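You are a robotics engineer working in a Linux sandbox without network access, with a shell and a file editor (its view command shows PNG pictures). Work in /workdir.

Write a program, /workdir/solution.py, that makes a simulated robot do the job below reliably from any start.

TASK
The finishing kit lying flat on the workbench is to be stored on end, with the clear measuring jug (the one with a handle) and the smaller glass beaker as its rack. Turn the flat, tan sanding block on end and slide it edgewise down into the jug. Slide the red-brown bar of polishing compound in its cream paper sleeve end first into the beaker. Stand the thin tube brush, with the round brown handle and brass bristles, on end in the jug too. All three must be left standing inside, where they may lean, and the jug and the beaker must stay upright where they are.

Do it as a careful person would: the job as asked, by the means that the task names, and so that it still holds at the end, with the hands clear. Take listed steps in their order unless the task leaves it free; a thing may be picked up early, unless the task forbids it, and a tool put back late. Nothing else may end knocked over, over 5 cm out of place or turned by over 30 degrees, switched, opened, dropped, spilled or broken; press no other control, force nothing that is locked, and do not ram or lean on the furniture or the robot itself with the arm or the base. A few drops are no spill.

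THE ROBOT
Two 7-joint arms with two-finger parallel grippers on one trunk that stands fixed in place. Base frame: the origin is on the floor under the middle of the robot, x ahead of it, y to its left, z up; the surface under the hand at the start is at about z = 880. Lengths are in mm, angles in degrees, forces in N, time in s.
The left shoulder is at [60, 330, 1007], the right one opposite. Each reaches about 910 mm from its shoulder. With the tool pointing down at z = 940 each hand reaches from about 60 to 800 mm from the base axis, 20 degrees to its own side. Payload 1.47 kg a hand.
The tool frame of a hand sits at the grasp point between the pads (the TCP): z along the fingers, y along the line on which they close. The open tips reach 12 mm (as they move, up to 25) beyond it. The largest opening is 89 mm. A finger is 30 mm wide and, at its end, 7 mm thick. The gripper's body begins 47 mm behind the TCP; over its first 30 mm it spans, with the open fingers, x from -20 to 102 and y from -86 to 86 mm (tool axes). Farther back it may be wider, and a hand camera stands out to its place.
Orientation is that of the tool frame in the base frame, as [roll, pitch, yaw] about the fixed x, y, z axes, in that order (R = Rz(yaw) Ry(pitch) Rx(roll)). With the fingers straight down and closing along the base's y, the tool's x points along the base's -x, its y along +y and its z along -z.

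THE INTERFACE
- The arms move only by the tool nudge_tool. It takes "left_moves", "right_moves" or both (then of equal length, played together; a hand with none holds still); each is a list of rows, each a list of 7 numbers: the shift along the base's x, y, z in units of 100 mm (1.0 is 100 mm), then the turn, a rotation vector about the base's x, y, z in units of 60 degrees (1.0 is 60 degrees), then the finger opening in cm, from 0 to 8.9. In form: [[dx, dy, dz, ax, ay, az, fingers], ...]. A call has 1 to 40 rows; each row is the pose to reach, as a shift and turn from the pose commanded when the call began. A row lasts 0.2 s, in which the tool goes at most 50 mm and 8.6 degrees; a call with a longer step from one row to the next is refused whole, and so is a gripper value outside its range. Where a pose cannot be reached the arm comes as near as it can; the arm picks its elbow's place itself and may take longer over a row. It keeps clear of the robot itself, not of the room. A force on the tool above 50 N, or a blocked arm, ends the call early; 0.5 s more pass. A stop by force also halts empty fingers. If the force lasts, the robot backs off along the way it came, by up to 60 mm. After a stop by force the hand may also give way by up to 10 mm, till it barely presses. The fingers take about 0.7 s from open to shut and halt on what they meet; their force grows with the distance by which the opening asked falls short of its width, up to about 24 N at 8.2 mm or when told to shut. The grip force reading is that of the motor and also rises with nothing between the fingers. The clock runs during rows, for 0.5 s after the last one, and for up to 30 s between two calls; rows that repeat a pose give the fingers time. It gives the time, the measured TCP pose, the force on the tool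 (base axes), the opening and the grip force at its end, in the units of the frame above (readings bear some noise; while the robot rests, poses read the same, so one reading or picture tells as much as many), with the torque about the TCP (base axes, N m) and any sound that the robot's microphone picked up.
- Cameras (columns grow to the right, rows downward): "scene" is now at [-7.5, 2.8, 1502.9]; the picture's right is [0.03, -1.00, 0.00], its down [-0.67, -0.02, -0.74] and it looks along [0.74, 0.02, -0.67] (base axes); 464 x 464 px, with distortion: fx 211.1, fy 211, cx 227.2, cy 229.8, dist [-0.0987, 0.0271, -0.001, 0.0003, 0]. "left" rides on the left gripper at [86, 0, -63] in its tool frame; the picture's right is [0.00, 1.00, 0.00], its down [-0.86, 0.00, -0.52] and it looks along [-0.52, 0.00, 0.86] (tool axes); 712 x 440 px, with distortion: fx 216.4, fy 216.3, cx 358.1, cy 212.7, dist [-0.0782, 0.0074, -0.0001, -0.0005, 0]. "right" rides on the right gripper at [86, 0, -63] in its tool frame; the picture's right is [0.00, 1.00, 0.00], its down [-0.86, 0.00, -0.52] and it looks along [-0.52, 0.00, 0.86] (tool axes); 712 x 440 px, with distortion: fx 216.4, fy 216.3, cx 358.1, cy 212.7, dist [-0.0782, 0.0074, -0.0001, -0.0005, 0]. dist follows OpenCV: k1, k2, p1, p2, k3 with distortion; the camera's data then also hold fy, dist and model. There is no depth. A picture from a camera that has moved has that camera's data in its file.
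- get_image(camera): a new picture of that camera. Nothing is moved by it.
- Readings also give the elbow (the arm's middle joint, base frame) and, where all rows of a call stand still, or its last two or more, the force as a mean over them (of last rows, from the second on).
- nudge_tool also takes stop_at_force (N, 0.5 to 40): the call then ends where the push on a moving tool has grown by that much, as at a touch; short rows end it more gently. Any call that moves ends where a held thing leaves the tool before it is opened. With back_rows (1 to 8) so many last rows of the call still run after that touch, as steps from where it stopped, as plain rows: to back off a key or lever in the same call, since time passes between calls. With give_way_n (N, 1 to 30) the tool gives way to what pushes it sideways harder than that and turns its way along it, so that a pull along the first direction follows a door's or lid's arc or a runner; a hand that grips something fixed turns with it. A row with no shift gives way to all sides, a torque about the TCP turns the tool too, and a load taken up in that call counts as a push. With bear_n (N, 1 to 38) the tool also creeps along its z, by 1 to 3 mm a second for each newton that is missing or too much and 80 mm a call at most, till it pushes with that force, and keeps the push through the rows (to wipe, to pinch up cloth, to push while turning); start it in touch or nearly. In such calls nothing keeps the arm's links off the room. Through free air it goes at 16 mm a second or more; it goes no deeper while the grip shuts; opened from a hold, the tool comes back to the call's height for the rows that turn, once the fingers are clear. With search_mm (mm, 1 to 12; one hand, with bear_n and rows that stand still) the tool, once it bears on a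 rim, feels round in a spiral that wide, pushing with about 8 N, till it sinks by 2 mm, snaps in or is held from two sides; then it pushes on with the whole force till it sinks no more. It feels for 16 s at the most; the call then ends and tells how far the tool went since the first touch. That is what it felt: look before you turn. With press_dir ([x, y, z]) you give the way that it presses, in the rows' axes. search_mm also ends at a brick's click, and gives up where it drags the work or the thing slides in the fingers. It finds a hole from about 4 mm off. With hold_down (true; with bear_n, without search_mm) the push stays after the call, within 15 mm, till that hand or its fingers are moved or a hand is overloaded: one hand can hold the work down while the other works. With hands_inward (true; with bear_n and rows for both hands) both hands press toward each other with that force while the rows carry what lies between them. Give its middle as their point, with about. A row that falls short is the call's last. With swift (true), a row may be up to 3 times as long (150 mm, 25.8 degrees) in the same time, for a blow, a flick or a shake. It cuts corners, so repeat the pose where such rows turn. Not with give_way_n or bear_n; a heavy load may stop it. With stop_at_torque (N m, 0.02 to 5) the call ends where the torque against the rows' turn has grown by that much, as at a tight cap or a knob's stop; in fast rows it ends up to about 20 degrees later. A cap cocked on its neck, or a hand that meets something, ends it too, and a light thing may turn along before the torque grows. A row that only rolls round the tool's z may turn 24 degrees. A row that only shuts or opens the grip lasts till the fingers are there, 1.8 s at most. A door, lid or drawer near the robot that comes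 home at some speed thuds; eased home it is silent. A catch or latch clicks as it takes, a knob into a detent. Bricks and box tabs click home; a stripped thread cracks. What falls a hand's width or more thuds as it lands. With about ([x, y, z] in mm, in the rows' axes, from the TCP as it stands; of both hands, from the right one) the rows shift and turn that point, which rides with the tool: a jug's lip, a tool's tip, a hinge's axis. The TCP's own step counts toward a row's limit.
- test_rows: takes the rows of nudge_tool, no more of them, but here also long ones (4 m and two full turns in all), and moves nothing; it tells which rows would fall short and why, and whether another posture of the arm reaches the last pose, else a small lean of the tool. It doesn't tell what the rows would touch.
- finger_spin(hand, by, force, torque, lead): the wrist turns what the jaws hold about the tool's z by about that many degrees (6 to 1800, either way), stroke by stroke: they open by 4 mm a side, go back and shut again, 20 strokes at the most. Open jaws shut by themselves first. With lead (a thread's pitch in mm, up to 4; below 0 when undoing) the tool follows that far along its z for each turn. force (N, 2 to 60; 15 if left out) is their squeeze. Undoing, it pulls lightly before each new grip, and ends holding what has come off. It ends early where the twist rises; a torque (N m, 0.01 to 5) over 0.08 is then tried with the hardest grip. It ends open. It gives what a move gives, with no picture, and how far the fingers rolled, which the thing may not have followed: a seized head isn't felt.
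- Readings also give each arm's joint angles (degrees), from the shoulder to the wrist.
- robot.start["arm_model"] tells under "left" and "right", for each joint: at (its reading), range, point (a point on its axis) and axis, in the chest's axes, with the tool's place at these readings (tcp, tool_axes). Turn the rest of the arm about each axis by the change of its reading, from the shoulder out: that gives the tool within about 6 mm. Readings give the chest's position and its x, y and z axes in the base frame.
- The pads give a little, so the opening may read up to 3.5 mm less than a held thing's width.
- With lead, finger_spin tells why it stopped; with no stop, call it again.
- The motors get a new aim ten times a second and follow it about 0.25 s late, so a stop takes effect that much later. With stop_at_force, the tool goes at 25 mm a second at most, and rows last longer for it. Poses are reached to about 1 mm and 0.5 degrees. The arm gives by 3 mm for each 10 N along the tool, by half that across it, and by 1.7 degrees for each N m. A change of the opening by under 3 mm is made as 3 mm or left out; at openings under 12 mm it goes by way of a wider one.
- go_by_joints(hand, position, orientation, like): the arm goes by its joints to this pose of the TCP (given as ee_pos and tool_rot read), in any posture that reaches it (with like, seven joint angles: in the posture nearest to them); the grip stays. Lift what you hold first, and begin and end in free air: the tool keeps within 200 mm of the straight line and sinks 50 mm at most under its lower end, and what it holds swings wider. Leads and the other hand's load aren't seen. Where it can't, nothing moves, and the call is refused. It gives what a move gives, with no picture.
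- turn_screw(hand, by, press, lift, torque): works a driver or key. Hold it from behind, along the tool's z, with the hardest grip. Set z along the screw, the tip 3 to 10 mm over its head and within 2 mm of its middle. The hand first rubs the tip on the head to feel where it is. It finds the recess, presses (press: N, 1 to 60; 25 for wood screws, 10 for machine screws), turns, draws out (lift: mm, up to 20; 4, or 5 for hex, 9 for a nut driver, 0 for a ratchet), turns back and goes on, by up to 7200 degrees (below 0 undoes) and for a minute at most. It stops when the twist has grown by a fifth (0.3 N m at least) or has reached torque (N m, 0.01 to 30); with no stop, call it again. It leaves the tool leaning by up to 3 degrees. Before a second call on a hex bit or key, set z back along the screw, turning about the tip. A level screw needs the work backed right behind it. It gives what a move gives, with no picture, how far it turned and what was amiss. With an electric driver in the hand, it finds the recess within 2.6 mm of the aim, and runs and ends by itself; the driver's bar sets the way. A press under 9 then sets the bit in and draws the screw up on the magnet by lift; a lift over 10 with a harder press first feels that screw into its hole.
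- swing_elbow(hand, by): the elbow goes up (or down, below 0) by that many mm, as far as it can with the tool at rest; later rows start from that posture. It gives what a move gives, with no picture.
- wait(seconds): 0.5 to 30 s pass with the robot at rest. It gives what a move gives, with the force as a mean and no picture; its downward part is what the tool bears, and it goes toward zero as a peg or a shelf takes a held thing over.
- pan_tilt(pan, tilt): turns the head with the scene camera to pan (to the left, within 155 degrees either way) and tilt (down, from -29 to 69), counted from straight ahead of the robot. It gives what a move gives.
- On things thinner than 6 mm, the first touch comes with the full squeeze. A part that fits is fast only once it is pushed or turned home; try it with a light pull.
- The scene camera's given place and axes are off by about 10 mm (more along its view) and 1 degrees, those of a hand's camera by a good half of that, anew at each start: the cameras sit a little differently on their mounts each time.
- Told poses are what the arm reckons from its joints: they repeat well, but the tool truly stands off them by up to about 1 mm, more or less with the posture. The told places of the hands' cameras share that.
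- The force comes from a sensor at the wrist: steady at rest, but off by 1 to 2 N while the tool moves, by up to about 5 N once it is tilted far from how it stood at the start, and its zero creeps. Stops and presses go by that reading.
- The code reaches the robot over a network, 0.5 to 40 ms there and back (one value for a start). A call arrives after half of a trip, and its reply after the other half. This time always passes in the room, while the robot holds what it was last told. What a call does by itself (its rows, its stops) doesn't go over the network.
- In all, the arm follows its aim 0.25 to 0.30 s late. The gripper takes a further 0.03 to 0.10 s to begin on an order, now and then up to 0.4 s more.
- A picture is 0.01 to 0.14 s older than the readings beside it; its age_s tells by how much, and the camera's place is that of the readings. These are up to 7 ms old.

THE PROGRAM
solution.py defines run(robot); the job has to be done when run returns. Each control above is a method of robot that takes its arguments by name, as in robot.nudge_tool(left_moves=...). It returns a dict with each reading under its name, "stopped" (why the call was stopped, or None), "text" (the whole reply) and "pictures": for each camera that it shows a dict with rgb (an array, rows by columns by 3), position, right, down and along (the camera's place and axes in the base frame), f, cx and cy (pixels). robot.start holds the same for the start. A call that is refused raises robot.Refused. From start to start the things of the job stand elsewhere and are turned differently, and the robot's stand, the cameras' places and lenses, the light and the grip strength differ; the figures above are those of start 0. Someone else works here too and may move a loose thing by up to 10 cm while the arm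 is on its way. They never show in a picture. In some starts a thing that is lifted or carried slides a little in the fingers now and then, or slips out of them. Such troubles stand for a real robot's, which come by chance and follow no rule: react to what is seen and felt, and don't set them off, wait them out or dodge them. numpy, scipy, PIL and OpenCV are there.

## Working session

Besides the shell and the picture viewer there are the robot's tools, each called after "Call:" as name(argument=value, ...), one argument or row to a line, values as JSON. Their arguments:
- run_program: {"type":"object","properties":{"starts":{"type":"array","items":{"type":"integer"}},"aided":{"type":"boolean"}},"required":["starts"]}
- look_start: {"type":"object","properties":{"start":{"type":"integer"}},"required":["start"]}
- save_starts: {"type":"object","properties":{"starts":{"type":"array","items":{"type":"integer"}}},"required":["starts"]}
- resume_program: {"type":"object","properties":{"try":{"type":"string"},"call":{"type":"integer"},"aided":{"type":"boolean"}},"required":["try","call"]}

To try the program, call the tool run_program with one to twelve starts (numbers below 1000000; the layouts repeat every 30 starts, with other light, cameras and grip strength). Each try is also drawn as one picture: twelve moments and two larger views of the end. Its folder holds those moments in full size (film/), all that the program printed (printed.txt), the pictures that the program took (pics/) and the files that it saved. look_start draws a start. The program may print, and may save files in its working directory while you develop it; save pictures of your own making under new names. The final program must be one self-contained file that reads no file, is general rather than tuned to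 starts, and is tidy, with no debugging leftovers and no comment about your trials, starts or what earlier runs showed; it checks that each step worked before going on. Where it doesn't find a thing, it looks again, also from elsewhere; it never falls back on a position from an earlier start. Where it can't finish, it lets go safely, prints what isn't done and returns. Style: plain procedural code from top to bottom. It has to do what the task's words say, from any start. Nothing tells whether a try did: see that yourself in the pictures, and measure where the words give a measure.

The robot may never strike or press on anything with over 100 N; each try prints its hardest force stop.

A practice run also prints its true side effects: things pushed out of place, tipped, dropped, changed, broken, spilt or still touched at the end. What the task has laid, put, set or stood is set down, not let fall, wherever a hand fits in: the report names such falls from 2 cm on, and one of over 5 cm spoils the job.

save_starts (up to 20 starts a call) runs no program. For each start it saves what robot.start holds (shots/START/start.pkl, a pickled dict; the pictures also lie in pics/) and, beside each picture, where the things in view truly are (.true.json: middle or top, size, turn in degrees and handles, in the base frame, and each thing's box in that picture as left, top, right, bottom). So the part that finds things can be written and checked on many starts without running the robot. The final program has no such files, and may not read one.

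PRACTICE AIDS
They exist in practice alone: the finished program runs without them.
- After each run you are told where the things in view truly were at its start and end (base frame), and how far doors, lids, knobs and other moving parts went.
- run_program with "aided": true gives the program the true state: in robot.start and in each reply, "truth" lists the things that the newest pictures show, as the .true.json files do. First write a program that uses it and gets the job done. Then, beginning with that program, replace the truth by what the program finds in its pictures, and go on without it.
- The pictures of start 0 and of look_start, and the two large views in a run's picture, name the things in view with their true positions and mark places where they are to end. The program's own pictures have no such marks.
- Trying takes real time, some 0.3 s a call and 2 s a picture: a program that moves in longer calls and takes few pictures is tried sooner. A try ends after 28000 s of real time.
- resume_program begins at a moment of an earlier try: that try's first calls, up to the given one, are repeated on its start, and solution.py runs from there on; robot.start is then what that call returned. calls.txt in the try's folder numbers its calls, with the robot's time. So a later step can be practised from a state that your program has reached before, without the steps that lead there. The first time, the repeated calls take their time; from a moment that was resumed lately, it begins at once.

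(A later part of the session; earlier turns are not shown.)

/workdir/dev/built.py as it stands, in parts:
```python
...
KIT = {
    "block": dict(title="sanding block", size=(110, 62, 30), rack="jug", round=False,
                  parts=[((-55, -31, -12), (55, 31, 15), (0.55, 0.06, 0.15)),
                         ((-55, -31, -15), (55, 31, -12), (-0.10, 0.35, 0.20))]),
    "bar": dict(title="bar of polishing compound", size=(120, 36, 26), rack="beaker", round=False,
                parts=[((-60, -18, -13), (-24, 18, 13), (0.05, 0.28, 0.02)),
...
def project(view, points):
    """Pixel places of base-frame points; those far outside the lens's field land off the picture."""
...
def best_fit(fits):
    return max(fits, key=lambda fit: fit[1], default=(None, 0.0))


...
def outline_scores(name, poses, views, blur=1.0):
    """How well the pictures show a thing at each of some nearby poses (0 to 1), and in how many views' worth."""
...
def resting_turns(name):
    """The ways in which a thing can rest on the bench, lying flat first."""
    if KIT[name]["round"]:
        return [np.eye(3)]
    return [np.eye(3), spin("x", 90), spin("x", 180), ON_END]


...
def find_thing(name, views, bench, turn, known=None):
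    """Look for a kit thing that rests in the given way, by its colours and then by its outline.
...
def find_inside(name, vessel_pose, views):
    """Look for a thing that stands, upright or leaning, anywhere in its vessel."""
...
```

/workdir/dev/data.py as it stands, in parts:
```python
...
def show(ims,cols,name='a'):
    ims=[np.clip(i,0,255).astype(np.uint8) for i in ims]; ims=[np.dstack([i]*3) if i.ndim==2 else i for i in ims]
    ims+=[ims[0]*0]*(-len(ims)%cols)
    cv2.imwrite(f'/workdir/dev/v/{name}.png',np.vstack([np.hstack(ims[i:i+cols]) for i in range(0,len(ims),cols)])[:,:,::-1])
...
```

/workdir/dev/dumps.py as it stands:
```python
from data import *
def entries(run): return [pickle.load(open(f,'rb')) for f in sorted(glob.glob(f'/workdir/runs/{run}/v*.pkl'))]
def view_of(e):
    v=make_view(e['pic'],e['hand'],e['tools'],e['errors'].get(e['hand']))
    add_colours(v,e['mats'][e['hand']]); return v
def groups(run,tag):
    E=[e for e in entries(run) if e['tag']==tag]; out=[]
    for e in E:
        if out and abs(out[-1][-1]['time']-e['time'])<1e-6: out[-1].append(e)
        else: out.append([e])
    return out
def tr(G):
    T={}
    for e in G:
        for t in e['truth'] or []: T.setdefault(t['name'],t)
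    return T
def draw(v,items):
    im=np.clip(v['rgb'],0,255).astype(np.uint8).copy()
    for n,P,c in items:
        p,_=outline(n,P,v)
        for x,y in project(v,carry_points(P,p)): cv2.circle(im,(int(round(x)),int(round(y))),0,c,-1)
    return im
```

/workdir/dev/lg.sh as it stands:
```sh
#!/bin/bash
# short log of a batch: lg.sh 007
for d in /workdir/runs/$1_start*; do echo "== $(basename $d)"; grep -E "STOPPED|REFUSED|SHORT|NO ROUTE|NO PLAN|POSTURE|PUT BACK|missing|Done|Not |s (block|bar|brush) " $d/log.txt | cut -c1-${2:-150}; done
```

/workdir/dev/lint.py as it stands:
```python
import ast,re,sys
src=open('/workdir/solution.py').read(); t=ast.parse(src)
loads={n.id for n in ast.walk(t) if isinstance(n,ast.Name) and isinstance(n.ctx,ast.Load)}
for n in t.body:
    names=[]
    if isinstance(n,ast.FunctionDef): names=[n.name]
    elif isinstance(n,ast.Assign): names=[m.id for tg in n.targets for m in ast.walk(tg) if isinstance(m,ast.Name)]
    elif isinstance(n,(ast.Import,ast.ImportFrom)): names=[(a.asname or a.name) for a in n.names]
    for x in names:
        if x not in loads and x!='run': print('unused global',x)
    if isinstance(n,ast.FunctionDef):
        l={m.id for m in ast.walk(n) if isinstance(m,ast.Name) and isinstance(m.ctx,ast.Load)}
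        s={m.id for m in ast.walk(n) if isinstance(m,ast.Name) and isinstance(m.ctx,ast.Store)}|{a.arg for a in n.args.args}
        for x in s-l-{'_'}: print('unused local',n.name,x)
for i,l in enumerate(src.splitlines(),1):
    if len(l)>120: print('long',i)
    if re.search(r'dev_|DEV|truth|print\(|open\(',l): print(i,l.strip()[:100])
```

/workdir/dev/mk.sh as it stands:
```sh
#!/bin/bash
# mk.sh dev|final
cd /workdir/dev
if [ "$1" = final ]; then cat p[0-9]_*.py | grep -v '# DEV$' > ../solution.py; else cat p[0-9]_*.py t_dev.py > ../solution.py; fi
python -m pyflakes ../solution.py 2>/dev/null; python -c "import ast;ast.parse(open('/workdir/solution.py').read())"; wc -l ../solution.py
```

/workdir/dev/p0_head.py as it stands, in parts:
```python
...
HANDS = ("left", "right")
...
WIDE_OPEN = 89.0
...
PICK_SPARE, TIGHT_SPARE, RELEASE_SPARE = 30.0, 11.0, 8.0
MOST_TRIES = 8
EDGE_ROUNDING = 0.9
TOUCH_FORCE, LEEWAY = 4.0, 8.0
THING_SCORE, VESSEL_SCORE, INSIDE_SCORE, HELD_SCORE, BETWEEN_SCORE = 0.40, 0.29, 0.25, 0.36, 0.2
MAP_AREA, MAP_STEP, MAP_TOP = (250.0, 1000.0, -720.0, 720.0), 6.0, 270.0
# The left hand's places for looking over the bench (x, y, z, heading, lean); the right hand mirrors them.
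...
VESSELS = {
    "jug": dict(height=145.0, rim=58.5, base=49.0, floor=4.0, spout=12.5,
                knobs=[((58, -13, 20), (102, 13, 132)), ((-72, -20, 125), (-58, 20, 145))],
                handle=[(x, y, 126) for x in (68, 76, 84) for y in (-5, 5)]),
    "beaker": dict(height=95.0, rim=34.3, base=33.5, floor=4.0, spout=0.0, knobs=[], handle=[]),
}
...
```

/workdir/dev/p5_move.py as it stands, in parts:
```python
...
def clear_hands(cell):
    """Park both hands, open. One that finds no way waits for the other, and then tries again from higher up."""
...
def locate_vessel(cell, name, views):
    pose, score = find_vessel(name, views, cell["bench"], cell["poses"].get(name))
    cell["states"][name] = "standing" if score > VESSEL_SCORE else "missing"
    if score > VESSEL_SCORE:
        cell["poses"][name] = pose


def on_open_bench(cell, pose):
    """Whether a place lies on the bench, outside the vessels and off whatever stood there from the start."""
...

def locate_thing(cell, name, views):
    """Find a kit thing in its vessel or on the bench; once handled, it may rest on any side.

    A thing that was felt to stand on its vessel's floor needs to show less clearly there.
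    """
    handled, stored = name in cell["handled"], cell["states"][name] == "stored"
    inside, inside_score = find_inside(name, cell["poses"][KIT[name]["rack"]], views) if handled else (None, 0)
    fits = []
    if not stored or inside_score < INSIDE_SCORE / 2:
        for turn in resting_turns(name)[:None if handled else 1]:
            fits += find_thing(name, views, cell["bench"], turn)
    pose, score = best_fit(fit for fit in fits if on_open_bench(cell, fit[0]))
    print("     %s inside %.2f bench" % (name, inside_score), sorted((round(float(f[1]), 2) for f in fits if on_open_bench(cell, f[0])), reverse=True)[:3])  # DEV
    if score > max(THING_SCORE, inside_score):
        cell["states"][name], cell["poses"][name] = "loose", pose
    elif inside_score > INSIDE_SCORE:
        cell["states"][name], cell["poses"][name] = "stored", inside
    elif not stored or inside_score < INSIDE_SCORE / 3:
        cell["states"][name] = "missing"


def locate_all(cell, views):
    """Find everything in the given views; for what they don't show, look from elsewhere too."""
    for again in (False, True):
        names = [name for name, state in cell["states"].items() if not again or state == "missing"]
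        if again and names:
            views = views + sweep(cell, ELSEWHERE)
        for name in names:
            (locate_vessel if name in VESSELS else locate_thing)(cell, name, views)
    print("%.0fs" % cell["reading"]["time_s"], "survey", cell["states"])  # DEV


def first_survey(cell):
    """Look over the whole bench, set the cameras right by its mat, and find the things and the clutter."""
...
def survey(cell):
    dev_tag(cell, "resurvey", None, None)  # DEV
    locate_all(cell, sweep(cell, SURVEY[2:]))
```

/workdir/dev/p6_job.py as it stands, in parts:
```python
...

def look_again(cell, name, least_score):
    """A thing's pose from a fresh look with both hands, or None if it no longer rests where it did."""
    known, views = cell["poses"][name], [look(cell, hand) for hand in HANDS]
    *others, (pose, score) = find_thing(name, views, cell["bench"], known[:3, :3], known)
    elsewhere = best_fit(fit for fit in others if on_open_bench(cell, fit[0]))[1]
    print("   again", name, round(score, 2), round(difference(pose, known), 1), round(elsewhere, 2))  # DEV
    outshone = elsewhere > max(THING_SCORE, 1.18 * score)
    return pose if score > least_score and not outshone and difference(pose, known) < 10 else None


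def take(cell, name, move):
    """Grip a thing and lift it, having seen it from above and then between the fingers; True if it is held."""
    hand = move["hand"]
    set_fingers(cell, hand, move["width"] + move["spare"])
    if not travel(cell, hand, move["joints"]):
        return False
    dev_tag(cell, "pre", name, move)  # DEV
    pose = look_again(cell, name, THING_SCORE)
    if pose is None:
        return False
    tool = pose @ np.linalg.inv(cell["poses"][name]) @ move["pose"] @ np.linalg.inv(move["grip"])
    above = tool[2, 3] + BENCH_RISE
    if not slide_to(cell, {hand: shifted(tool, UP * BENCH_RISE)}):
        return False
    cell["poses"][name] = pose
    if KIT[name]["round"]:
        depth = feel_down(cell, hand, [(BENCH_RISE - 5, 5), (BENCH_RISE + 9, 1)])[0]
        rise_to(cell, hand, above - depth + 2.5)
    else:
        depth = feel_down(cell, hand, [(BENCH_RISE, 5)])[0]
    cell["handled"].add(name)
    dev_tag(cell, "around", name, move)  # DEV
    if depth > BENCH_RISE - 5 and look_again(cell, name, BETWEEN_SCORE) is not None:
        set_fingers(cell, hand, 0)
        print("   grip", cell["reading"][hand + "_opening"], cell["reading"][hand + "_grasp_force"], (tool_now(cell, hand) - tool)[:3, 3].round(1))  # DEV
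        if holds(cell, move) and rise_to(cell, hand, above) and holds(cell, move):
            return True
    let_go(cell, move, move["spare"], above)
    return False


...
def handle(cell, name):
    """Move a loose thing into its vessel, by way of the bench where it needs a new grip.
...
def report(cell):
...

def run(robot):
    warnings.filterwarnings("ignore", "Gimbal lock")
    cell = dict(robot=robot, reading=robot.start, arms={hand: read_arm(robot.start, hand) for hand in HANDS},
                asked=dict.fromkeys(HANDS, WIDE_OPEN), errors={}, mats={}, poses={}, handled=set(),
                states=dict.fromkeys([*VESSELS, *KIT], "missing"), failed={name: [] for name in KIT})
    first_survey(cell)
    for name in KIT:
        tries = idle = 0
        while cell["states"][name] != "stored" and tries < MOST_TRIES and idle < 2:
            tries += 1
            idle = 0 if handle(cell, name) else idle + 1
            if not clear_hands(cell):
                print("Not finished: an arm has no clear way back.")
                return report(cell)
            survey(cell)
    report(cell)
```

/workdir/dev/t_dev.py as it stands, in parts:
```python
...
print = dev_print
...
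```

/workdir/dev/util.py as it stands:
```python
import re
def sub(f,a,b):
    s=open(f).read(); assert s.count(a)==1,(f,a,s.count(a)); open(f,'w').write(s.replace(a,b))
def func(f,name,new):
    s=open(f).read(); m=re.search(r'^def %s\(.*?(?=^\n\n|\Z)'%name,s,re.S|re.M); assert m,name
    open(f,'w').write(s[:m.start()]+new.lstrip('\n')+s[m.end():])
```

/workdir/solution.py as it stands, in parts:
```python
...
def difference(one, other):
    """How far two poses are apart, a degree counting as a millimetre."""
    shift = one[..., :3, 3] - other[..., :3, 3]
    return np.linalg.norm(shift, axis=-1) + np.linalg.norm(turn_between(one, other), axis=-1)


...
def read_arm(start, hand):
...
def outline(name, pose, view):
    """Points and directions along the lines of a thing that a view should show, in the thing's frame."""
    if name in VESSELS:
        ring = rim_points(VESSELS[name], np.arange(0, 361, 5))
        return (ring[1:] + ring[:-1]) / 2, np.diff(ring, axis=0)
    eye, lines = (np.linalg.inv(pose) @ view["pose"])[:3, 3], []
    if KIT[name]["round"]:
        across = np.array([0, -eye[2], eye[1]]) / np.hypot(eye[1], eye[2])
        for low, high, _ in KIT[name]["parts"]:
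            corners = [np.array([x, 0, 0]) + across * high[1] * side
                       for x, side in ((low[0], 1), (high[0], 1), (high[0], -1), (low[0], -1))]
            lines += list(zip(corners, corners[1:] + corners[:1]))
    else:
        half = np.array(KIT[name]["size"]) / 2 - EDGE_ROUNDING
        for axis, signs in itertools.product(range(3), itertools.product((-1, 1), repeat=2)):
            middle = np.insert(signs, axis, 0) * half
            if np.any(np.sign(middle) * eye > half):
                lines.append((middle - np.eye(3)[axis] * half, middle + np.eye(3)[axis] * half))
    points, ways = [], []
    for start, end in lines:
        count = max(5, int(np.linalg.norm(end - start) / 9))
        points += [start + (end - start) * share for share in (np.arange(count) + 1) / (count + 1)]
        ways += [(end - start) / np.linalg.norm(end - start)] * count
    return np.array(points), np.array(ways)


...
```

```bash
cd /workdir; dev/lg.sh 012 100 | grep -vE "^[0-9]+s (bar|brush) .* store|^Done" | cut -c1-100; echo; f() { grep -vE "^     (jug|beaker)|look |survey|again|inside 0.00" runs/012_start$1/log.txt | cut -c1-120; }; f 142 | tail -n +2; echo; f 143 | tail -9; echo; f 147 | tail -24
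```

```text
== 012_start139
18s block right stage 4.7 0 90 [ 519. -227.] [ 628. -380.] [-38.   0.   8.]
93s block right store 4.0 20 20 [ 628. -380.] [ 679. -223.] [-62.  -4.   0.]
== 012_start142
19s block right stage 4.7 50 -40 [ 565. -160.] [ 622. -300.] [-35.  -0.  13.]
   STOPPED go_by_joints stopped (right hand): the held thing left the tool; the commanded pose is no
   SHORT right 16.0
70s block right stage 4.3 40 -50 [ 626. -215.] [ 622. -300.] [-12.   9.   0.]
139s block right store 4.3 20 20 [ 622. -300.] [ 694. -100.] [-62.   4.  -0.]
== 012_start143
22s block right stage 4.6 0 90 [ 501. -296.] [ 622. -310.] [-38.   0.   8.]
   SHORT right 6.0
   SHORT right 5.0
112s block right store 4.1 20 20 [ 622. -310.] [ 681. -108.] [-62.  -4.   0.]
== 012_start144
24s block right stage 3.7 50 -40 [ 522. -271.] [ 574. -400.] [-35.  -0.  13.]
96s block right store 3.1 10 10 [ 574. -400.] [ 640. -200.] [-61.  -2.   0.]
== 012_start145
18s block right stage 4.6 0 90 [ 550. -182.] [ 628. -370.] [-38.   0.   8.]
90s block right store 4.0 20 20 [ 628. -370.] [ 691. -217.] [-62.  -4.   0.]
157s bar left stage 4.9 -10 80 [676. 356.] [628. 310.] [-9.  0. 16.]
== 012_start147
21s block right stage 4.7 40 -50 [ 598. -268.] [ 628. -360.] [-35.  -0.  13.]
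   STOPPED go_by_joints stopped (right hand): the held thing left the tool; the commanded pose is no
   SHORT right 33.0
67s block right stage 4.9 -20 70 [ 607. -253.] [ 628. -300.] [-31.   0.  12.]
   STOPPED nudge_tool stopped in row 5 (right hand): the held thing left the tool; the commanded pos
118s block right stage 4.9 -30 60 [ 610. -253.] [ 628. -360.] [-33.   0.  13.]
   STOPPED nudge_tool stopped in row 5 (right hand): the held thing left the tool; the commanded pos
170s block right stage 4.9 50 -40 [ 611. -254.] [ 628. -360.] [-10.  -0.  13.]
239s block right store 4.1 20 20 [ 628. -360.] [ 691. -101.] [-62.   4.  -0.]
== 012_start157
24s block left stage 7.1 40 -50 [575. 121.] [676.  50.] [-10.  -0.  13.]
96s block left store 6.2 30 30 [676.  50.] [638. -86.] [-63.   6.  -0.]
== 012_start166
19s block right stage 6.1 0 90 [ 567. -142.] [ 676. -340.] [-38.   0.   8.]
97s block right store 5.3 20 20 [ 676. -340.] [ 730. -187.] [-62.  -4.   0.]

19s block right stage 4.7 50 -40 [ 565. -160.] [ 622. -300.] [-35.  -0.  13.]
   feel 71.0 of 70.0 False
   grip 61.9 24.0 [-0.1 -0.4  0.5]
   STOPPED go_by_joints stopped (right hand): the held thing left the tool; the commanded pose is now the measured one
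   SHORT right 16.0
70s block right stage 4.3 40 -50 [ 626. -215.] [ 622. -300.] [-12.   9.   0.]
   feel 69.2 of 70.0 False
   grip 30.1 23.5 [0.1 0.2 1.2]
   in hand 0.57 [1.5 1.6 0. ] -2.6
   feel 66.0 of 84.0 True
139s block right store 4.3 20 20 [ 622. -300.] [ 694. -100.] [-62.   4.  -0.]
   feel 69.8 of 70.0 False
   grip 30.1 24.6 [-0.6 -0.3  0.2]
   in hand 0.52 [-9.4 -1.  -0. ] -1.2
   rack 0.37 [-2.5 -1.9  0. ]
   feel 155.1 of 171.0 True
     block inside 0.51 bench []
208s bar left store 3.9 10 -80 [565.  67.] [671. 274.] [-58.  -0.  16.]
   feel 69.7 of 70.0 False
     block inside 0.50 bench []
245s bar left store 4.1 20 -70 [522. -10.] [671. 274.] [-61.  -0.  18.]
   feel 69.7 of 70.0 False
   grip 36.0 23.6 [-0.2 -0.8 -0.3]
   in hand 0.6 [ 1.   0.  -0.1] -0.0
   rack 0.6 [-0.5 -1.3 -0. ]
   feel 101.3 of 121.0 True
     block inside 0.51 bench []
     bar inside 0.42 bench []
326s brush left store 2.5 0 90 [461. 136.] [683. -69.] [-78.   0.  19.]
   feel 71.8 of 79.0 True
   grip 14.0 24.3 [-0.1 -0.8  0.1]
   in hand 0.63 [-0.9 -0.  -0.8] -1.2
   rack 0.57 [ 0.1 -0.6  0. ]
   feel 159.4 of 171.0 True
     block inside 0.48 bench []
     bar inside 0.41 bench []
     brush inside 0.33 bench []
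Done: all three things stand in their vessels.
time 405.2

   grip 13.9 27.9 [ 0.7 -0.3 -0.6]
   in hand 0.62 [-4.5 -0.  -0.5] -0.4
   rack 0.42 [ 0.4 -0.6 -0. ]
   feel 157.0 of 171.0 True
     block inside 0.38 bench []
     bar inside 0.39 bench []
     brush inside 0.33 bench []
Done: all three things stand in their vessels.
time 337.4

   grip 30.0 28.6 [-0.4 -0.3 -0.2]
   in hand 0.48 [ 1.   1.5 -0. ] -0.0
   rack 0.43 [1.1 0.9 0. ]
   feel 156.1 of 171.0 True
     block inside 0.50 bench []
310s bar left store 3.6 0 90 [587. 146.] [605. 283.] [-54.   0.  14.]
   feel 70.5 of 70.0 False
   grip 35.9 27.1 [0.4 0.2 0.4]
   in hand 0.54 [-2.2 -0.   0.2] -2.1
   rack 0.55 [-1.1 -0.   0. ]
   feel 107.8 of 121.0 True
     block inside 0.46 bench []
     bar inside 0.40 bench []
384s brush left store 2.7 0 -90 [487. 192.] [674. -74.] [-78.  -0.  19.]
   feel 70.5 of 79.0 True
   grip 14.1 27.9 [-0.4  0.4  1.5]
   in hand 0.59 [-5.6 -0.   0.6] 2.5
   rack 0.48 [ 0.8 -0.3  0. ]
   feel 157.3 of 171.0 True
     block inside 0.48 bench []
     bar inside 0.39 bench []
     brush inside 0.32 bench []
Done: all three things stand in their vessels.
time 458.9
```

```bash
cd /workdir && python - <<'E'
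import glob,re,numpy as np
S={}
for f in sorted(glob.glob('/workdir/runs/01[012]_*/log.txt')):
    last={}
    for l in open(f):
        m=re.match(r'\s+(\w+) inside ([\d.]+) bench \[([\d.]*)',l)
        if m: last[m[1]]=(float(m[2]),float(m[3] or 0))
        if ' survey ' in l:
            st=eval(l.split('survey ')[1])
            for n,v in last.items(): S.setdefault((n,st[n]),[]).append(v)
for k,v in sorted(S.items()):
    v=np.array(v); print(k,len(v),'inside',np.sort(v[:,0])[[0,1,2,len(v)//2,-3,-2,-1]] if len(v)>3 else v[:,0],'bench',np.sort(v[:,1])[[0,1,len(v)//2,-1]] if len(v)>3 else v[:,1])
E
cd dev; cat > tabs.py <<'E'
from dumps import *
import sys
warnings.filterwarnings("ignore")
# inside scores for things that are truly not in their vessel (block already in the jug)
for run in sys.argv[1:]:
    E=[e for e in entries(run) if e['tag']=='resurvey']
    G=[E[i:i+8] for i in range(0,len(E),8)]
    g=G[-2]; V=[view_of(e) for e in g]; P=g[0]['poses']
    first=entries(run); later=next(e for e in first if e['tag']!='survey')
    V0=[view_of(dict(e,errors=later['errors'],mats=later['mats'])) for e in first if e['tag']=='survey'][-8:]
    print(run,'brush w/ block',round(find_inside('brush',P['jug'],V)[1],2),'empty:',[round(float(find_inside(n,P[KIT[n]['rack']],V0)[1]),2) for n in KIT])
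E
ls ../runs | grep -E "^01[12]" | xargs -P2 -n8 python tabs.py
```

```text
('bar', 'loose') 86 inside [0.   0.   0.   0.   0.01 0.01 0.01] bench [0.56 0.56 0.63 0.68]
('bar', 'stored') 46 inside [0.33 0.33 0.38 0.42 0.45 0.45 0.46] bench [0.   0.   0.   0.36]
('block', 'loose') 44 inside [0. 0. 0. 0. 0. 0. 0.] bench [0.57 0.57 0.63 0.67]
('block', 'stored') 88 inside [0.18 0.2  0.22 0.45 0.58 0.58 0.58] bench [0.   0.   0.   0.37]
('brush', 'loose') 109 inside [0. 0. 0. 0. 0. 0. 0.] bench [0.44 0.46 0.53 0.6 ]
('brush', 'stored') 23 inside [0.27 0.28 0.29 0.33 0.37 0.39 0.39] bench [0.   0.   0.27 0.34]
011_start123 brush w/ block 0.05 empty: [0.0, 0.01, 0.06]
011_start125 brush w/ block 0.06 empty: [0.0, 0.0, 0.06]
011_start126 brush w/ block 0.03 empty: [0.0, 0.0, 0.01]
011_start130 brush w/ block 0.03 empty: [0.0, 0.0, 0.01]
011_start134 brush w/ block 0.09 empty: [0.0, 0.0, 0.05]
011_start135 brush w/ block 0.07 empty: [0.0, 0.0, 0.01]
011_start136 brush w/ block 0.03 empty: [0.0, 0.02, 0.01]
011_start137 brush w/ block 0.12 empty: [0.0, 0.01, 0.05]
012_start139 brush w/ block 0.03 empty: [0.0, 0.01, 0.01]
012_start142 brush w/ block 0.06 empty: [0.0, 0.0, 0.06]
012_start143 brush w/ block 0.11 empty: [0.0, 0.0, 0.07]
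012_start144 brush w/ block 0.08 empty: [0.0, 0.0, 0.02]
012_start145 brush w/ block 0.03 empty: [0.0, 0.05, 0.01]
012_start147 brush w/ block 0.08 empty: [0.0, 0.0, 0.08]
012_start157 brush w/ block 0.01 empty: [0.0, 0.03, 0.0]
012_start166 brush w/ block 0.05 empty: [0.0, 0.01, 0.01]
```

```bash
cd /workdir/dev; grep -E "brush inside .* bench \[0\.4" ../runs/01[012]_*/log.txt | cut -c9-90 | sort | uniq | head; grep -E "block inside 0\.(1[5-9]|2)" ../runs/01[012]_*/log.txt | cut -c9-90; cat > tins.py <<'E'
from dumps import *
import sys
warnings.filterwarnings("ignore")
for run in sys.argv[1:]:
    E=[e for e in entries(run) if e['tag']=='resurvey']
    G=[E[i:i+8] for i in range(0,len(E),8)]
    for g in G[-4:]:
        V=[view_of(e) for e in g]; P=g[0]['poses']
        p,s=find_inside('block',P['jug'],V)
        hd=lambda T: round(np.degrees(np.arctan2(T[1,1],T[0,1]))%180)
        print(run,round(s,2),p[:3,3].round(),hd(p),round(np.degrees(np.arccos(-p[2,0]))),'| known',P['block'][:3,3].round(),hd(P['block']))
E
python tins.py 011_start136
```

```text
010_start107/log.txt:     brush inside 0.00 bench [0.49, 0.35, 0.34]
012_start142/log.txt:     brush inside 0.00 bench [0.44, 0.28]
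012_start142/log.txt:     brush inside 0.00 bench [0.46, 0.31, 0.31]
012_start142/log.txt:     brush inside 0.00 bench [0.46, 0.32, 0.31]
012_start142/log.txt:     brush inside 0.00 bench [0.46, 0.36, 0.35]
012_start142/log.txt:     brush inside 0.00 bench [0.47, 0.32, 0.31]
012_start147/log.txt:     brush inside 0.00 bench [0.49, 0.34, 0.28]
012_start147/log.txt:     brush inside 0.00 bench [0.49, 0.35, 0.28]
010_start107/log.txt:     block inside 0.28 bench [0.26, 0.2, 0.19]
010_start107/log.txt:     block inside 0.28 bench [0.34, 0.26, 0.2]
010_start119/log.txt:     block inside 0.28 bench [0.37, 0.34, 0.32]
010_start119/log.txt:     block inside 0.29 bench [0.34, 0.33, 0.29]
010_start97/log.txt:     block inside 0.27 bench [0.32, 0.31, 0.31]
010_start97/log.txt:     block inside 0.25 bench [0.32, 0.3, 0.3]
011_start125/log.txt:     block inside 0.18 bench [0.32, 0.31, 0.28]
011_start125/log.txt:     block inside 0.22 bench [0.31, 0.3, 0.25]
011_start125/log.txt:     block inside 0.26 bench [0.3, 0.29, 0.28]
011_start136/log.txt:     block inside 0.22 bench [0.37, 0.31, 0.31]
011_start136/log.txt:     block inside 0.20 bench [0.32, 0.29, 0.29]
011_start136/log.txt:     block inside 0.24 bench [0.32, 0.32, 0.29]
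011_start136/log.txt:     block inside 0.26 bench [0.32, 0.31, 0.29]
011_start136 0.22 [ 730. -187.  939.] 14 0 | known [ 730. -186.  939.] 15
011_start136 0.2 [ 730. -188.  939.] 15 0 | known [ 730. -186.  939.] 15
011_start136 0.24 [ 730. -188.  939.] 14 0 | known [ 730. -186.  939.] 15
011_start136 0.26 [ 730. -187.  939.] 14 0 | known [ 731. -187.  939.] 15
```

```bash
cd /workdir/dev; python - <<'E'
from util import sub,func
sub('p0_head.py','''THING_SCORE, VESSEL_SCORE, INSIDE_SCORE, HELD_SCORE, BETWEEN_SCORE = 0.40, 0.29, 0.25, 0.36, 0.2
''','''# The least picture scores at which something counts as seen.
THING_SCORE, VESSEL_SCORE, HELD_SCORE, BETWEEN_SCORE = 0.40, 0.29, 0.36, 0.2
INSIDE_SCORES = {"block": 0.10, "bar": 0.17, "brush": 0.19}
''')
func('p5_move.py','locate_thing','''
def locate_thing(cell, name, views):
    """Find a kit thing in its vessel or on the bench; once handled, it may rest on any side.

    A thing that was felt to stand on its vessel's floor needs to show less clearly there.
    """
    handled, stored = name in cell["handled"], cell["states"][name] == "stored"
    inside, inside_score = find_inside(name, cell["poses"][KIT[name]["rack"]], views) if handled else (None, 0)
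    shows_inside, fits = inside_score > INSIDE_SCORES[name], []
    if not (stored and shows_inside):
        for turn in resting_turns(name)[:None if handled else 1]:
            fits += find_thing(name, views, cell["bench"], turn)
    pose, score = best_fit(fit for fit in fits if on_open_bench(cell, fit[0]))
    print("     %s inside %.2f bench" % (name, inside_score), sorted((round(float(f[1]), 2) for f in fits if on_open_bench(cell, f[0])), reverse=True)[:3])  # DEV
    if score > max(THING_SCORE, inside_score):
        cell["states"][name], cell["poses"][name] = "loose", pose
    elif shows_inside:
        cell["states"][name], cell["poses"][name] = "stored", inside
    elif not stored or inside_score < INSIDE_SCORES[name] / 2:
        cell["states"][name] = "missing"
''')
E
./mk.sh dev; cat > tb22.py <<'E'
from dumps import *
import sys
warnings.filterwarnings("ignore")
ims=[]
for run in sys.argv[1:]:
    A=entries(run); later=next(e for e in A if e['tag']!='survey')
    E=[e for e in A if e['tag']=='resurvey']
    V=[view_of(e) for e in E[:8]]; P=later['poses']['brush']
    fits=find_thing('brush',V,later['bench'],np.eye(3))
    for p,s in fits:
        f=outline_scores('brush',p[None],V)[0][0]
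        print(run,p[:2,3].round(),round(np.degrees(np.arctan2(p[1,0],p[0,0]))),round(s,2),'outline',round(f,2),'colours',round(s**3/f**2,2))
    for v in V[:2]+V[6:7]:
        c=project(v,P[None,:3,3])[0].astype(int); im=np.pad(np.clip(v['rgb'],0,255).astype(np.uint8),((80,80),(80,80),(0,0)))
        c=np.clip(c,0,(711,439)); ims.append(cv2.resize(im[c[1]:c[1]+160,c[0]:c[0]+160],None,fx=2,fy=2))
show(ims,3)
E
python tb22.py 012_start142
```

```text
1448 ../solution.py
012_start142 [465. 135.] 90 0.46 outline 0.43 colours 0.53
012_start142 [ 925. -544.] -83 0.2 outline 0.13 colours 0.47
012_start142 [465.  16.] -90 0.32 outline 0.27 colours 0.46
012_start142 [465. -20.] 88 0.31 outline 0.25 colours 0.46
```

View /workdir/dev/v/a.png

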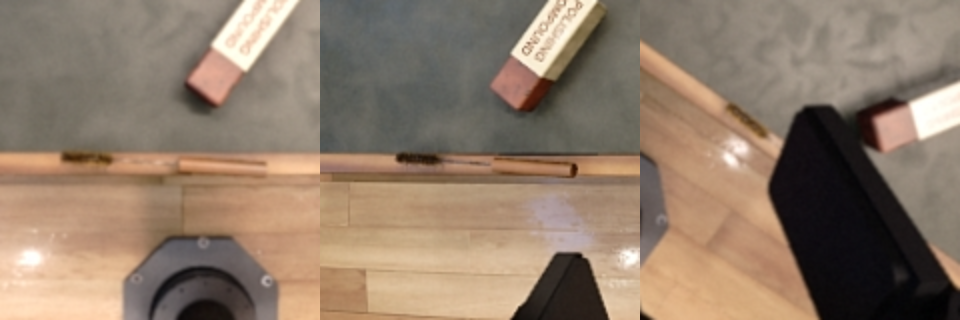

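Call:
run_program(
  starts=[52,82,112,172],
)

```text
start 52: the program ran to its end; ended at 614 s after 419 calls; force stops 0; side effects: none; picture: runs/013_start52/film.png
truly, at the start (base frame, mm): sanding block middle [566.0, -159.0, 895.0], turned -100.0 degrees; jug top [690.0, -100.0, 884.0], turned -90.0 degrees; bar of polishing compound middle [566.0, 68.0, 893.0], turned 143.0 degrees; beaker top [672.0, 275.0, 884.0], turned 169.0 degrees; brass tube brush middle [461.0, 134.0, 887.0], turned 86.0 degrees; bristles of the tube brush middle [463.0, 200.0, 889.0], slid to -0.0 (shut 0.0, open 3.0); bristles of the tube brush middle [467.0, 200.0, 889.0], slid to -0.0 (shut 0.0, open 3.0); measuring jug middle [690.0, -115.0, 952.0], turned -90.0 degrees; lab beaker middle [674.0, 275.0, 927.0], turned 169.0 degrees
truly, at the end (base frame, mm): sanding block middle [690.0, -100.0, 939.0], turned -119.0 degrees; jug top [690.0, -100.0, 884.0], turned -90.0 degrees; bar of polishing compound middle [672.0, 276.0, 944.0], turned 3.0 degrees; beaker top [672.0, 275.0, 884.0], turned 169.0 degrees; brass tube brush middle [672.0, -74.0, 972.0], turned -17.0 degrees; lab beaker middle [674.0, 275.0, 927.0], turned 169.0 degrees; clamp ram middle [790.0, -330.0, 1050.0], slid to 0.0 (shut 0.0, open 32.0); clamp lever middle [810.0, -308.0, 1090.0], turned to 0.0 degrees (shut 0.0, open 90.0); steel parts tray middle [590.0, -580.0, 891.0], turned -86.0 degrees; hand pump middle [780.0, -430.0, 1003.0], slid to -0.0 (shut 0.0, open 40.0); sealing pad middle [790.0, -330.0, 983.0], slid to -0.0 (shut 0.0, open 13.0); measuring jug middle [690.0, -115.0, 952.0], turned -90.0 degrees; vent button middle [770.0, -385.0, 912.0], slid to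 -0.0 (shut 0.0, open 4.0); lid of the wax tin middle [730.0, -520.0, 900.0], turned -90.0 degrees; tin of wax middle [730.0, -520.0, 891.0], turned -90.0 degrees; threaded pipe nipple middle [738.0, 197.0, 886.0], turned -77.0 degrees
truly, parts that move: bristles of the tube brush slides from 0 (shut) to 3 (open) mm: -0 at the start, -0 to -0 on the way, -0 at the end; clamp lever turns from 0 (shut) to 90 (open) degrees: 0 at the start, 0 to 0 on the way, 0 at the end; clamp ram slides from 0 (shut) to 32 (open) mm: 0 at the start, 0 to 0 on the way, 0 at the end; sealing pad slides from 0 (shut) to 13 (open) mm: -0 at the start, -0 to -0 on the way, -0 at the end; hand pump slides from 0 (shut) to 40 (open) mm: -0 at the start, -0 to -0 on the way, -0 at the end; vent button slides from 0 (shut) to 4 (open) mm: -0 at the start, -0 to -0 on the way, -0 at the end; gauge needle turns from 0 (shut) to 275 (open) degrees: -0 at the start, -0 to -0 on the way, -0 at the end; brass wire wheel turns from 0 (shut) to 360 (open) degrees: 0 at the start, 0 to 0 on the way, 0 at the end

start 82: the program ran to its end; ended at 470 s after 337 calls; force stops 0; side effects: none; picture: runs/013_start82/film.png
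truly, at the start (base frame, mm): sanding block middle [566.0, -159.0, 895.0], turned -100.0 degrees; jug top [690.0, -100.0, 884.0], turned -90.0 degrees; bar of polishing compound middle [566.0, 68.0, 893.0], turned 143.0 degrees; beaker top [672.0, 275.0, 884.0], turned 169.0 degrees; brass tube brush middle [461.0, 134.0, 887.0], turned 86.0 degrees; bristles of the tube brush middle [463.0, 200.0, 889.0], slid to -0.0 (shut 0.0, open 3.0); bristles of the tube brush middle [467.0, 200.0, 889.0], slid to -0.0 (shut 0.0, open 3.0); bristles of the tube brush middle [463.0, 200.0, 885.0], slid to -0.0 (shut 0.0, open 3.0); lab beaker middle [674.0, 275.0, 927.0], turned 169.0 degrees; measuring jug middle [690.0, -115.0, 952.0], turned -90.0 degrees
truly, at the end (base frame, mm): sanding block middle [690.0, -101.0, 939.0], turned 66.0 degrees; jug top [690.0, -100.0, 884.0], turned -90.0 degrees; bar of polishing compound middle [671.0, 273.0, 944.0], turned -33.0 degrees; beaker top [672.0, 275.0, 884.0], turned 169.0 degrees; brass tube brush middle [677.0, -71.0, 972.0], turned -30.0 degrees; lab beaker middle [674.0, 275.0, 927.0], turned 169.0 degrees; clamp ram middle [790.0, -330.0, 1050.0], slid to 0.0 (shut 0.0, open 32.0); clamp lever middle [810.0, -308.0, 1090.0], turned to 0.0 degrees (shut 0.0, open 90.0); hand pump middle [780.0, -430.0, 1003.0], slid to -0.0 (shut 0.0, open 40.0); steel parts tray middle [590.0, -580.0, 891.0], turned -86.0 degrees; sealing pad middle [790.0, -330.0, 983.0], slid to -0.0 (shut 0.0, open 13.0); measuring jug middle [690.0, -115.0, 952.0], turned -90.0 degrees; vent button middle [770.0, -385.0, 912.0], slid to -0.0 (shut 0.0, open 4.0); lid of the wax tin middle [730.0, -520.0, 900.0], turned -90.0 degrees; tin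 of wax middle [730.0, -520.0, 891.0], turned -90.0 degrees; threaded pipe nipple middle [738.0, 197.0, 886.0], turned -77.0 degrees
truly, parts that move: bristles of the tube brush slides from 0 (shut) to 3 (open) mm: -0 at the start, -0 to -0 on the way, -0 at the end; clamp ram slides from 0 (shut) to 32 (open) mm: 0 at the start, 0 to 0 on the way, 0 at the end; clamp lever turns from 0 (shut) to 90 (open) degrees: 0 at the start, 0 to 0 on the way, 0 at the end; sealing pad slides from 0 (shut) to 13 (open) mm: -0 at the start, -0 to -0 on the way, -0 at the end; hand pump slides from 0 (shut) to 40 (open) mm: -0 at the start, -0 to -0 on the way, -0 at the end; vent button slides from 0 (shut) to 4 (open) mm: -0 at the start, -0 to -0 on the way, -0 at the end; gauge needle turns from 0 (shut) to 275 (open) degrees: -0 at the start, -0 to -0 on the way, -0 at the end; brass wire wheel turns from 0 (shut) to 360 (open) degrees: 0 at the start, 0 to 0 on the way, 0 at the end

start 112: the program ran to its end; ended at 319 s after 233 calls; force stops 0; side effects: none; picture: runs/013_start112/film.png
truly, at the start (base frame, mm): sanding block middle [566.0, -159.0, 895.0], turned -100.0 degrees; jug top [690.0, -100.0, 884.0], turned -90.0 degrees; bar of polishing compound middle [566.0, 68.0, 893.0], turned 143.0 degrees; beaker top [672.0, 275.0, 884.0], turned 169.0 degrees; brass tube brush middle [461.0, 134.0, 887.0], turned 86.0 degrees; bristles of the tube brush middle [463.0, 200.0, 889.0], slid to -0.0 (shut 0.0, open 3.0); bristles of the tube brush middle [467.0, 200.0, 889.0], slid to -0.0 (shut 0.0, open 3.0); bristles of the tube brush middle [463.0, 200.0, 885.0], slid to -0.0 (shut 0.0, open 3.0); lab beaker middle [674.0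, 275.0, 927.0], turned 169.0 degrees; measuring jug middle [690.0, -115.0, 952.0], turned -90.0 degrees; threaded pipe nipple middle [738.0, 197.0, 886.0], turned -77.0 degrees; threaded pipe nipple middle [743.0, 185.0, 886.0], turned -77.0 degrees; threaded pipe nipple middle [749.0, 174.0, 886.0], turned -77.0 degrees; threaded pipe nipple middle [752.0, 160.0, 886.0], turned -81.0 degrees; threaded pipe nipple middle [753.0, 147.0, 886.0], turned -81.0 degrees; threaded pipe nipple middle [759.0, 135.0, 886.0], turned -79.0 degrees
truly, at the end (base frame, mm): sanding block middle [691.0, -101.0, 939.0], turned -115.0 degrees; jug top [690.0, -100.0, 884.0], turned -90.0 degrees; bar of polishing compound middle [670.0, 272.0, 944.0], turned -53.0 degrees; beaker top [672.0, 275.0, 884.0], turned 169.0 degrees; brass tube brush middle [671.0, -75.0, 972.0], turned -25.0 degrees; lab beaker middle [674.0, 275.0, 927.0], turned 169.0 degrees; clamp ram middle [790.0, -330.0, 1050.0], slid to 0.0 (shut 0.0, open 32.0); clamp lever middle [810.0, -308.0, 1090.0], turned to 0.0 degrees (shut 0.0, open 90.0); steel parts tray middle [590.0, -580.0, 891.0], turned -86.0 degrees; hand pump middle [780.0, -430.0, 1003.0], slid to -0.0 (shut 0.0, open 40.0); sealing pad middle [790.0, -330.0, 983.0], slid to -0.0 (shut 0.0, open 13.0); measuring jug middle [690.0, -115.0, 952.0], turned -90.0 degrees; vent button middle [770.0, -385.0, 912.0], slid to -0.0 (shut 0.0, open 4.0); lid of the wax tin middle [730.0, -520.0, 900.0], turned -90.0 degrees; tin of wax middle [730.0, -520.0, 891.0], turned -90.0 degrees; threaded pipe nipple middle [738.0, 197.0, 886.0], turned -77.0 degrees
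truly, parts that move: bristles of the tube brush slides from 0 (shut) to 3 (open) mm: -0 at the start, -0 to -0 on the way, -0 at the end; clamp ram slides from 0 (shut) to 32 (open) mm: 0 at the start, 0 to 0 on the way, 0 at the end; clamp lever turns from 0 (shut) to 90 (open) degrees: 0 at the start, 0 to 0 on the way, 0 at the end; sealing pad slides from 0 (shut) to 13 (open) mm: -0 at the start, -0 to -0 on the way, -0 at the end; hand pump slides from 0 (shut) to 40 (open) mm: -0 at the start, -0 to -0 on the way, -0 at the end; vent button slides from 0 (shut) to 4 (open) mm: -0 at the start, -0 to -0 on the way, -0 at the end; gauge needle turns from 0 (shut) to 275 (open) degrees: -0 at the start, -0 to -0 on the way, -0 at the end; brass wire wheel turns from 0 (shut) to 360 (open) degrees: 0 at the start, 0 to 0 on the way, 0 at the end

start 172: the program ran to its end; ended at 367 s after 258 calls; force stops 0; side effects: none; picture: runs/013_start172/film.png
truly, at the start (base frame, mm): sanding block middle [566.0, -159.0, 895.0], turned -100.0 degrees; jug top [690.0, -100.0, 884.0], turned -90.0 degrees; bar of polishing compound middle [566.0, 68.0, 893.0], turned 143.0 degrees; beaker top [672.0, 275.0, 884.0], turned 169.0 degrees; brass tube brush middle [461.0, 134.0, 887.0], turned 86.0 degrees; bristles of the tube brush middle [463.0, 200.0, 889.0], slid to -0.0 (shut 0.0, open 3.0); bristles of the tube brush middle [467.0, 200.0, 889.0], slid to -0.0 (shut 0.0, open 3.0); bristles of the tube brush middle [463.0, 200.0, 885.0], slid to -0.0 (shut 0.0, open 3.0); measuring jug middle [690.0, -115.0, 952.0], turned -90.0 degrees; lab beaker middle [674.0, 275.0, 927.0], turned 169.0 degrees
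truly, at the end (base frame, mm): sanding block middle [689.0, -100.0, 939.0], turned -118.0 degrees; jug top [690.0, -100.0, 884.0], turned -90.0 degrees; bar of polishing compound middle [670.0, 274.0, 944.0], turned -25.0 degrees; beaker top [672.0, 275.0, 884.0], turned 169.0 degrees; brass tube brush middle [678.0, -71.0, 972.0], turned -8.0 degrees; lab beaker middle [674.0, 275.0, 927.0], turned 169.0 degrees; clamp ram middle [790.0, -330.0, 1050.0], slid to 0.0 (shut 0.0, open 32.0); clamp lever middle [810.0, -308.0, 1090.0], turned to 0.0 degrees (shut 0.0, open 90.0); steel parts tray middle [590.0, -580.0, 891.0], turned -86.0 degrees; hand pump middle [780.0, -430.0, 1003.0], slid to -0.0 (shut 0.0, open 40.0); sealing pad middle [790.0, -330.0, 983.0], slid to -0.0 (shut 0.0, open 13.0); measuring jug middle [690.0, -115.0, 952.0], turned -90.0 degrees; vent button middle [770.0, -385.0, 912.0], slid to -0.0 (shut 0.0, open 4.0); lid of the wax tin middle [730.0, -520.0, 900.0], turned -90.0 degrees; tin of wax middle [730.0, -520.0, 891.0], turned -90.0 degrees; threaded pipe nipple middle [738.0, 197.0, 886.0], turned -77.0 degrees
truly, parts that move: bristles of the tube brush slides from 0 (shut) to 3 (open) mm: -0 at the start, -0 to -0 on the way, -0 at the end; clamp ram slides from 0 (shut) to 32 (open) mm: 0 at the start, 0 to 0 on the way, 0 at the end; clamp lever turns from 0 (shut) to 90 (open) degrees: 0 at the start, 0 to 0 on the way, 0 at the end; sealing pad slides from 0 (shut) to 13 (open) mm: -0 at the start, -0 to -0 on the way, -0 at the end; hand pump slides from 0 (shut) to 40 (open) mm: -0 at the start, -0 to -0 on the way, -0 at the end; vent button slides from 0 (shut) to 4 (open) mm: -0 at the start, -0 to -0 on the way,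 -0 at the end; gauge needle turns from 0 (shut) to 275 (open) degrees: -0 at the start, -0 to -0 on the way, -0 at the end; brass wire wheel turns from 0 (shut) to 360 (open) degrees: 0 at the start, 0 to 0 on the way, 0 at the end
```

```bash
cd /workdir; for s in 52 82 112 172; do echo "== $s"; grep -E "brush inside|again brush" runs/013_start$s/log.txt | sed 's/.*bench //; s/again brush//' | tr -s ' \n' ' '; echo; grep -E "STOPPED|REFUSED|NO ROUTE|NO PLAN|POSTURE|PUT BACK|missing|Not |s (block|bar|brush) " runs/013_start$s/log.txt | cut -c1-90; done
```

```text
== 52
[0.43, 0.37, 0.34] [0.45, 0.34, 0.29] [0.46, 0.33, 0.31] [0.46, 0.33, 0.3] [0.46, 0.34, 0.31] [0.45, 0.34, 0.31] [0.47, 0.34, 0.31] [0.46, 0.34, 0.31] 0.49 10.0 0.37 0.43 3.7 0.36 [] 
20s block right stage 4.8 -20 70 [ 566. -159.] [ 628. -360.] [-31.   0.  12.]
61s block right stage 4.8 50 -40 [ 570. -250.] [ 628. -300.] [-35.  -0.  13.]
   STOPPED go_by_joints stopped (right hand): the held thing left the tool; the commanded 
112s block right stage 5.0 50 -40 [ 741. -264.] [ 628. -360.] [-52.   8.   0.]
188s block right store 4.2 20 20 [ 628. -360.] [ 691. -101.] [-62.   4.  -0.]
   STOPPED nudge_tool stopped in row 5 (right hand): the held thing left the tool; the com
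223s block right stage 4.8 30 -60 [ 678. -277.] [ 628. -300.] [-33.  -0.  13.]
295s block right store 4.1 20 20 [ 628. -300.] [ 691. -101.] [-62.  -4.   0.]
   STOPPED nudge_tool stopped in row 5 (right hand): the held thing left the tool; the com
327s block right store 4.8 20 20 [ 617. -302.] [ 691. -101.] [-62.  -4.   0.]
   STOPPED nudge_tool stopped in row 5 (right hand): the held thing left the tool; the com
373s block right store 5.3 30 30 [ 626. -303.] [ 691. -101.] [-63.  -6.   0.]
456s bar left store 4.6 10 -80 [568.  68.] [673. 275.] [-58.  -0.  16.]
533s brush left store 2.5 0 90 [466. 135.] [674. -74.] [-78.   0.  19.]
== 82
[0.46, 0.38, 0.34] [0.45, 0.33, 0.29] [0.46, 0.34, 0.27] [0.45, 0.33, 0.28] [0.46, 0.33, 0.33] 0.49 5.4 0.35 0.44 4.9 0.33 [] 
19s block right stage 4.8 -20 70 [ 566. -160.] [ 628. -360.] [-31.   0.  12.]
93s block right store 4.1 20 20 [ 628. -360.] [ 690. -102.] [-62.   4.  -0.]
   STOPPED go_by_joints stopped (right hand): the held thing left the tool; the commanded 
128s block right stage 4.8 0 90 [ 558. -378.] [ 628. -310.] [-38.   0.   8.]
   STOPPED nudge_tool stopped in row 5 (right hand): the held thing left the tool; the com
177s block right stage 5.0 -10 80 [ 557. -380.] [ 628. -310.] [-41.   0.  11.]
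250s block right store 4.3 20 20 [ 628. -310.] [ 689. -102.] [-62.  -4.   0.]
317s bar left store 4.0 10 -80 [566.  67.] [671. 273.] [-58.  -0.  16.]
391s brush left store 2.5 0 90 [462. 135.] [678. -72.] [-78.   0.  19.]
== 112
[0.44, 0.36, 0.28] [0.46, 0.3, 0.27] [0.47, 0.38, 0.31] 0.47 4.9 0.3 0.44 4.3 0.33 [] 
22s block right stage 4.8 -20 70 [ 566. -160.] [ 628. -360.] [-31.   0.  12.]
97s block right store 4.1 20 20 [ 628. -360.] [ 690. -102.] [-62.   4.  -0.]
164s bar left store 4.0 10 -80 [567.  66.] [671. 273.] [-58.  -0.  16.]
238s brush left store 2.5 0 90 [463. 135.] [673. -75.] [-78.   0.  19.]
== 172
[0.46, 0.37, 0.35] [0.46, 0.31, 0.29] [0.47, 0.32, 0.29] [0.46, 0.3, 0.29] 0.47 5.0 0.34 0.41 6.5 0.32 [] 
21s block right stage 4.8 50 -40 [ 566. -160.] [ 628. -300.] [-35.  -0.  13.]
98s block right store 4.1 20 20 [ 628. -300.] [ 690. -101.] [-62.  -4.   0.]
168s bar left store 4.0 10 -80 [566.  67.] [672. 274.] [-58.  -0.  16.]
205s bar left store 3.8 10 -80 [557. -26.] [672. 274.] [-58.   0. -16.]
288s brush left store 2.6 0 90 [463. 135.] [679. -71.] [-78.   0.  19.]
```

```bash
cd /workdir/dev; python - <<'E'
from util import sub,func
sub('p0_head.py','MOST_TRIES = 8','MOST_TRIES = 24')
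sub('p6_job.py','def look_again(cell, name, least_score):','def look_again(cell, name, least_score, most_change):')
sub('p6_job.py','difference(pose, known) < 10 else None','difference(pose, known) < most_change else None')
sub('p6_job.py','look_again(cell, name, THING_SCORE)','look_again(cell, name, THING_SCORE, 16)')
sub('p6_job.py','look_again(cell, name, BETWEEN_SCORE) is not None','look_again(cell, name, BETWEEN_SCORE, 11) is not None')
sub('p5_move.py','def locate_thing(cell, name, views):','def locate_thing(cell, name, views, least_score):')
sub('p5_move.py','if score > max(THING_SCORE, inside_score):','if score > max(least_score, inside_score):')
sub('p5_move.py','''            (locate_vessel if name in VESSELS else locate_thing)(cell, name, views)
''','''            if name in VESSELS:
                locate_vessel(cell, name, views)
            else:
                locate_thing(cell, name, views, THING_SCORE * (0.88 if again else 1))
''')
sub('p5_move.py','''    """Find everything in the given views; for what they don't show, look from elsewhere too."""
''','''    """Find everything in the given views; for what they don't show, look from elsewhere too.

    A fainter sign will do then, since every thing gets a close look before it is gripped.
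    """
''')
func('p6_job.py','run','''
def run(robot):
    warnings.filterwarnings("ignore", "Gimbal lock")
    cell = dict(robot=robot, reading=robot.start, arms={hand: read_arm(robot.start, hand) for hand in HANDS},
                asked=dict.fromkeys(HANDS, WIDE_OPEN), errors={}, mats={}, poses={}, handled=set(),
                states=dict.fromkeys([*VESSELS, *KIT], "missing"), failed={name: [] for name in KIT})
    first_survey(cell)
    idle = 0
    for _ in range(MOST_TRIES):
        waiting = [name for name in KIT if cell["states"][name] != "stored"]
        if not waiting or idle == 3:
            break
        idle = 0 if handle(cell, waiting[0]) else idle + 1
        if not clear_hands(cell):
            print("An arm has no clear way back, so the work ends here.")
            break
        survey(cell)
    report(cell)
''')
E
./mk.sh final; python lint.py; sed -n '/^def handle/,$p' ../solution.py
```

```text
1397 ../solution.py
1378 print("Not done: " + "; ".join(undone) + "." if undone else "Done: all three things stand in their v
1394 print("An arm has no clear way back, so the work ends here.")
def handle(cell, name):
    """Move a loose thing into its vessel, by way of the bench where it needs a new grip.

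    Ends at the first mishap. Returns whether there was any move to try.
    """
    if cell["states"][name] != "loose" or cell["states"][KIT[name]["rack"]] != "standing":
        return False
    for done in range(3):
        move = plan_move(cell, name)
        if not move:
            return done > 0
        move["taken_at"], planned_grip = move["joints"], move["grip"]
        taken = take(cell, name, move)
        if not (taken and deliver(cell, name, move)):
            cell["failed"][name].append(planned_grip)
            if taken and holds(cell, move):
                put_back(cell, name, move)
            break
        if move["stores"] or not clear_hands(cell):
            break
    return True


def report(cell):
    undone = [f"the {name} was not seen standing upright" for name in VESSELS if cell["states"][name] != "standing"]
    undone += [f"the {thing['title']} is not in the {thing['rack']}" if cell["states"][name] == "loose" else
               f"the {thing['title']} was not seen in the {thing['rack']} or on the bench"
               for name, thing in KIT.items() if cell["states"][name] != "stored"]
    print("Not done: " + "; ".join(undone) + "." if undone else "Done: all three things stand in their vessels.")


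def run(robot):
    warnings.filterwarnings("ignore", "Gimbal lock")
    cell = dict(robot=robot, reading=robot.start, arms={hand: read_arm(robot.start, hand) for hand in HANDS},
                asked=dict.fromkeys(HANDS, WIDE_OPEN), errors={}, mats={}, poses={}, handled=set(),
                states=dict.fromkeys([*VESSELS, *KIT], "missing"), failed={name: [] for name in KIT})
    first_survey(cell)
    idle = 0
    for _ in range(MOST_TRIES):
        waiting = [name for name in KIT if cell["states"][name] != "stored"]
        if not waiting or idle == 3:
            break
        idle = 0 if handle(cell, waiting[0]) else idle + 1
        if not clear_hands(cell):
            print("An arm has no clear way back, so the work ends here.")
            break
        survey(cell)
    report(cell)
```

```bash
cd /workdir; md5sum solution.py; cp solution.py dev/final_v6.py
```

```text
655c54d58097ea26554fac3c96293db6  solution.py
```

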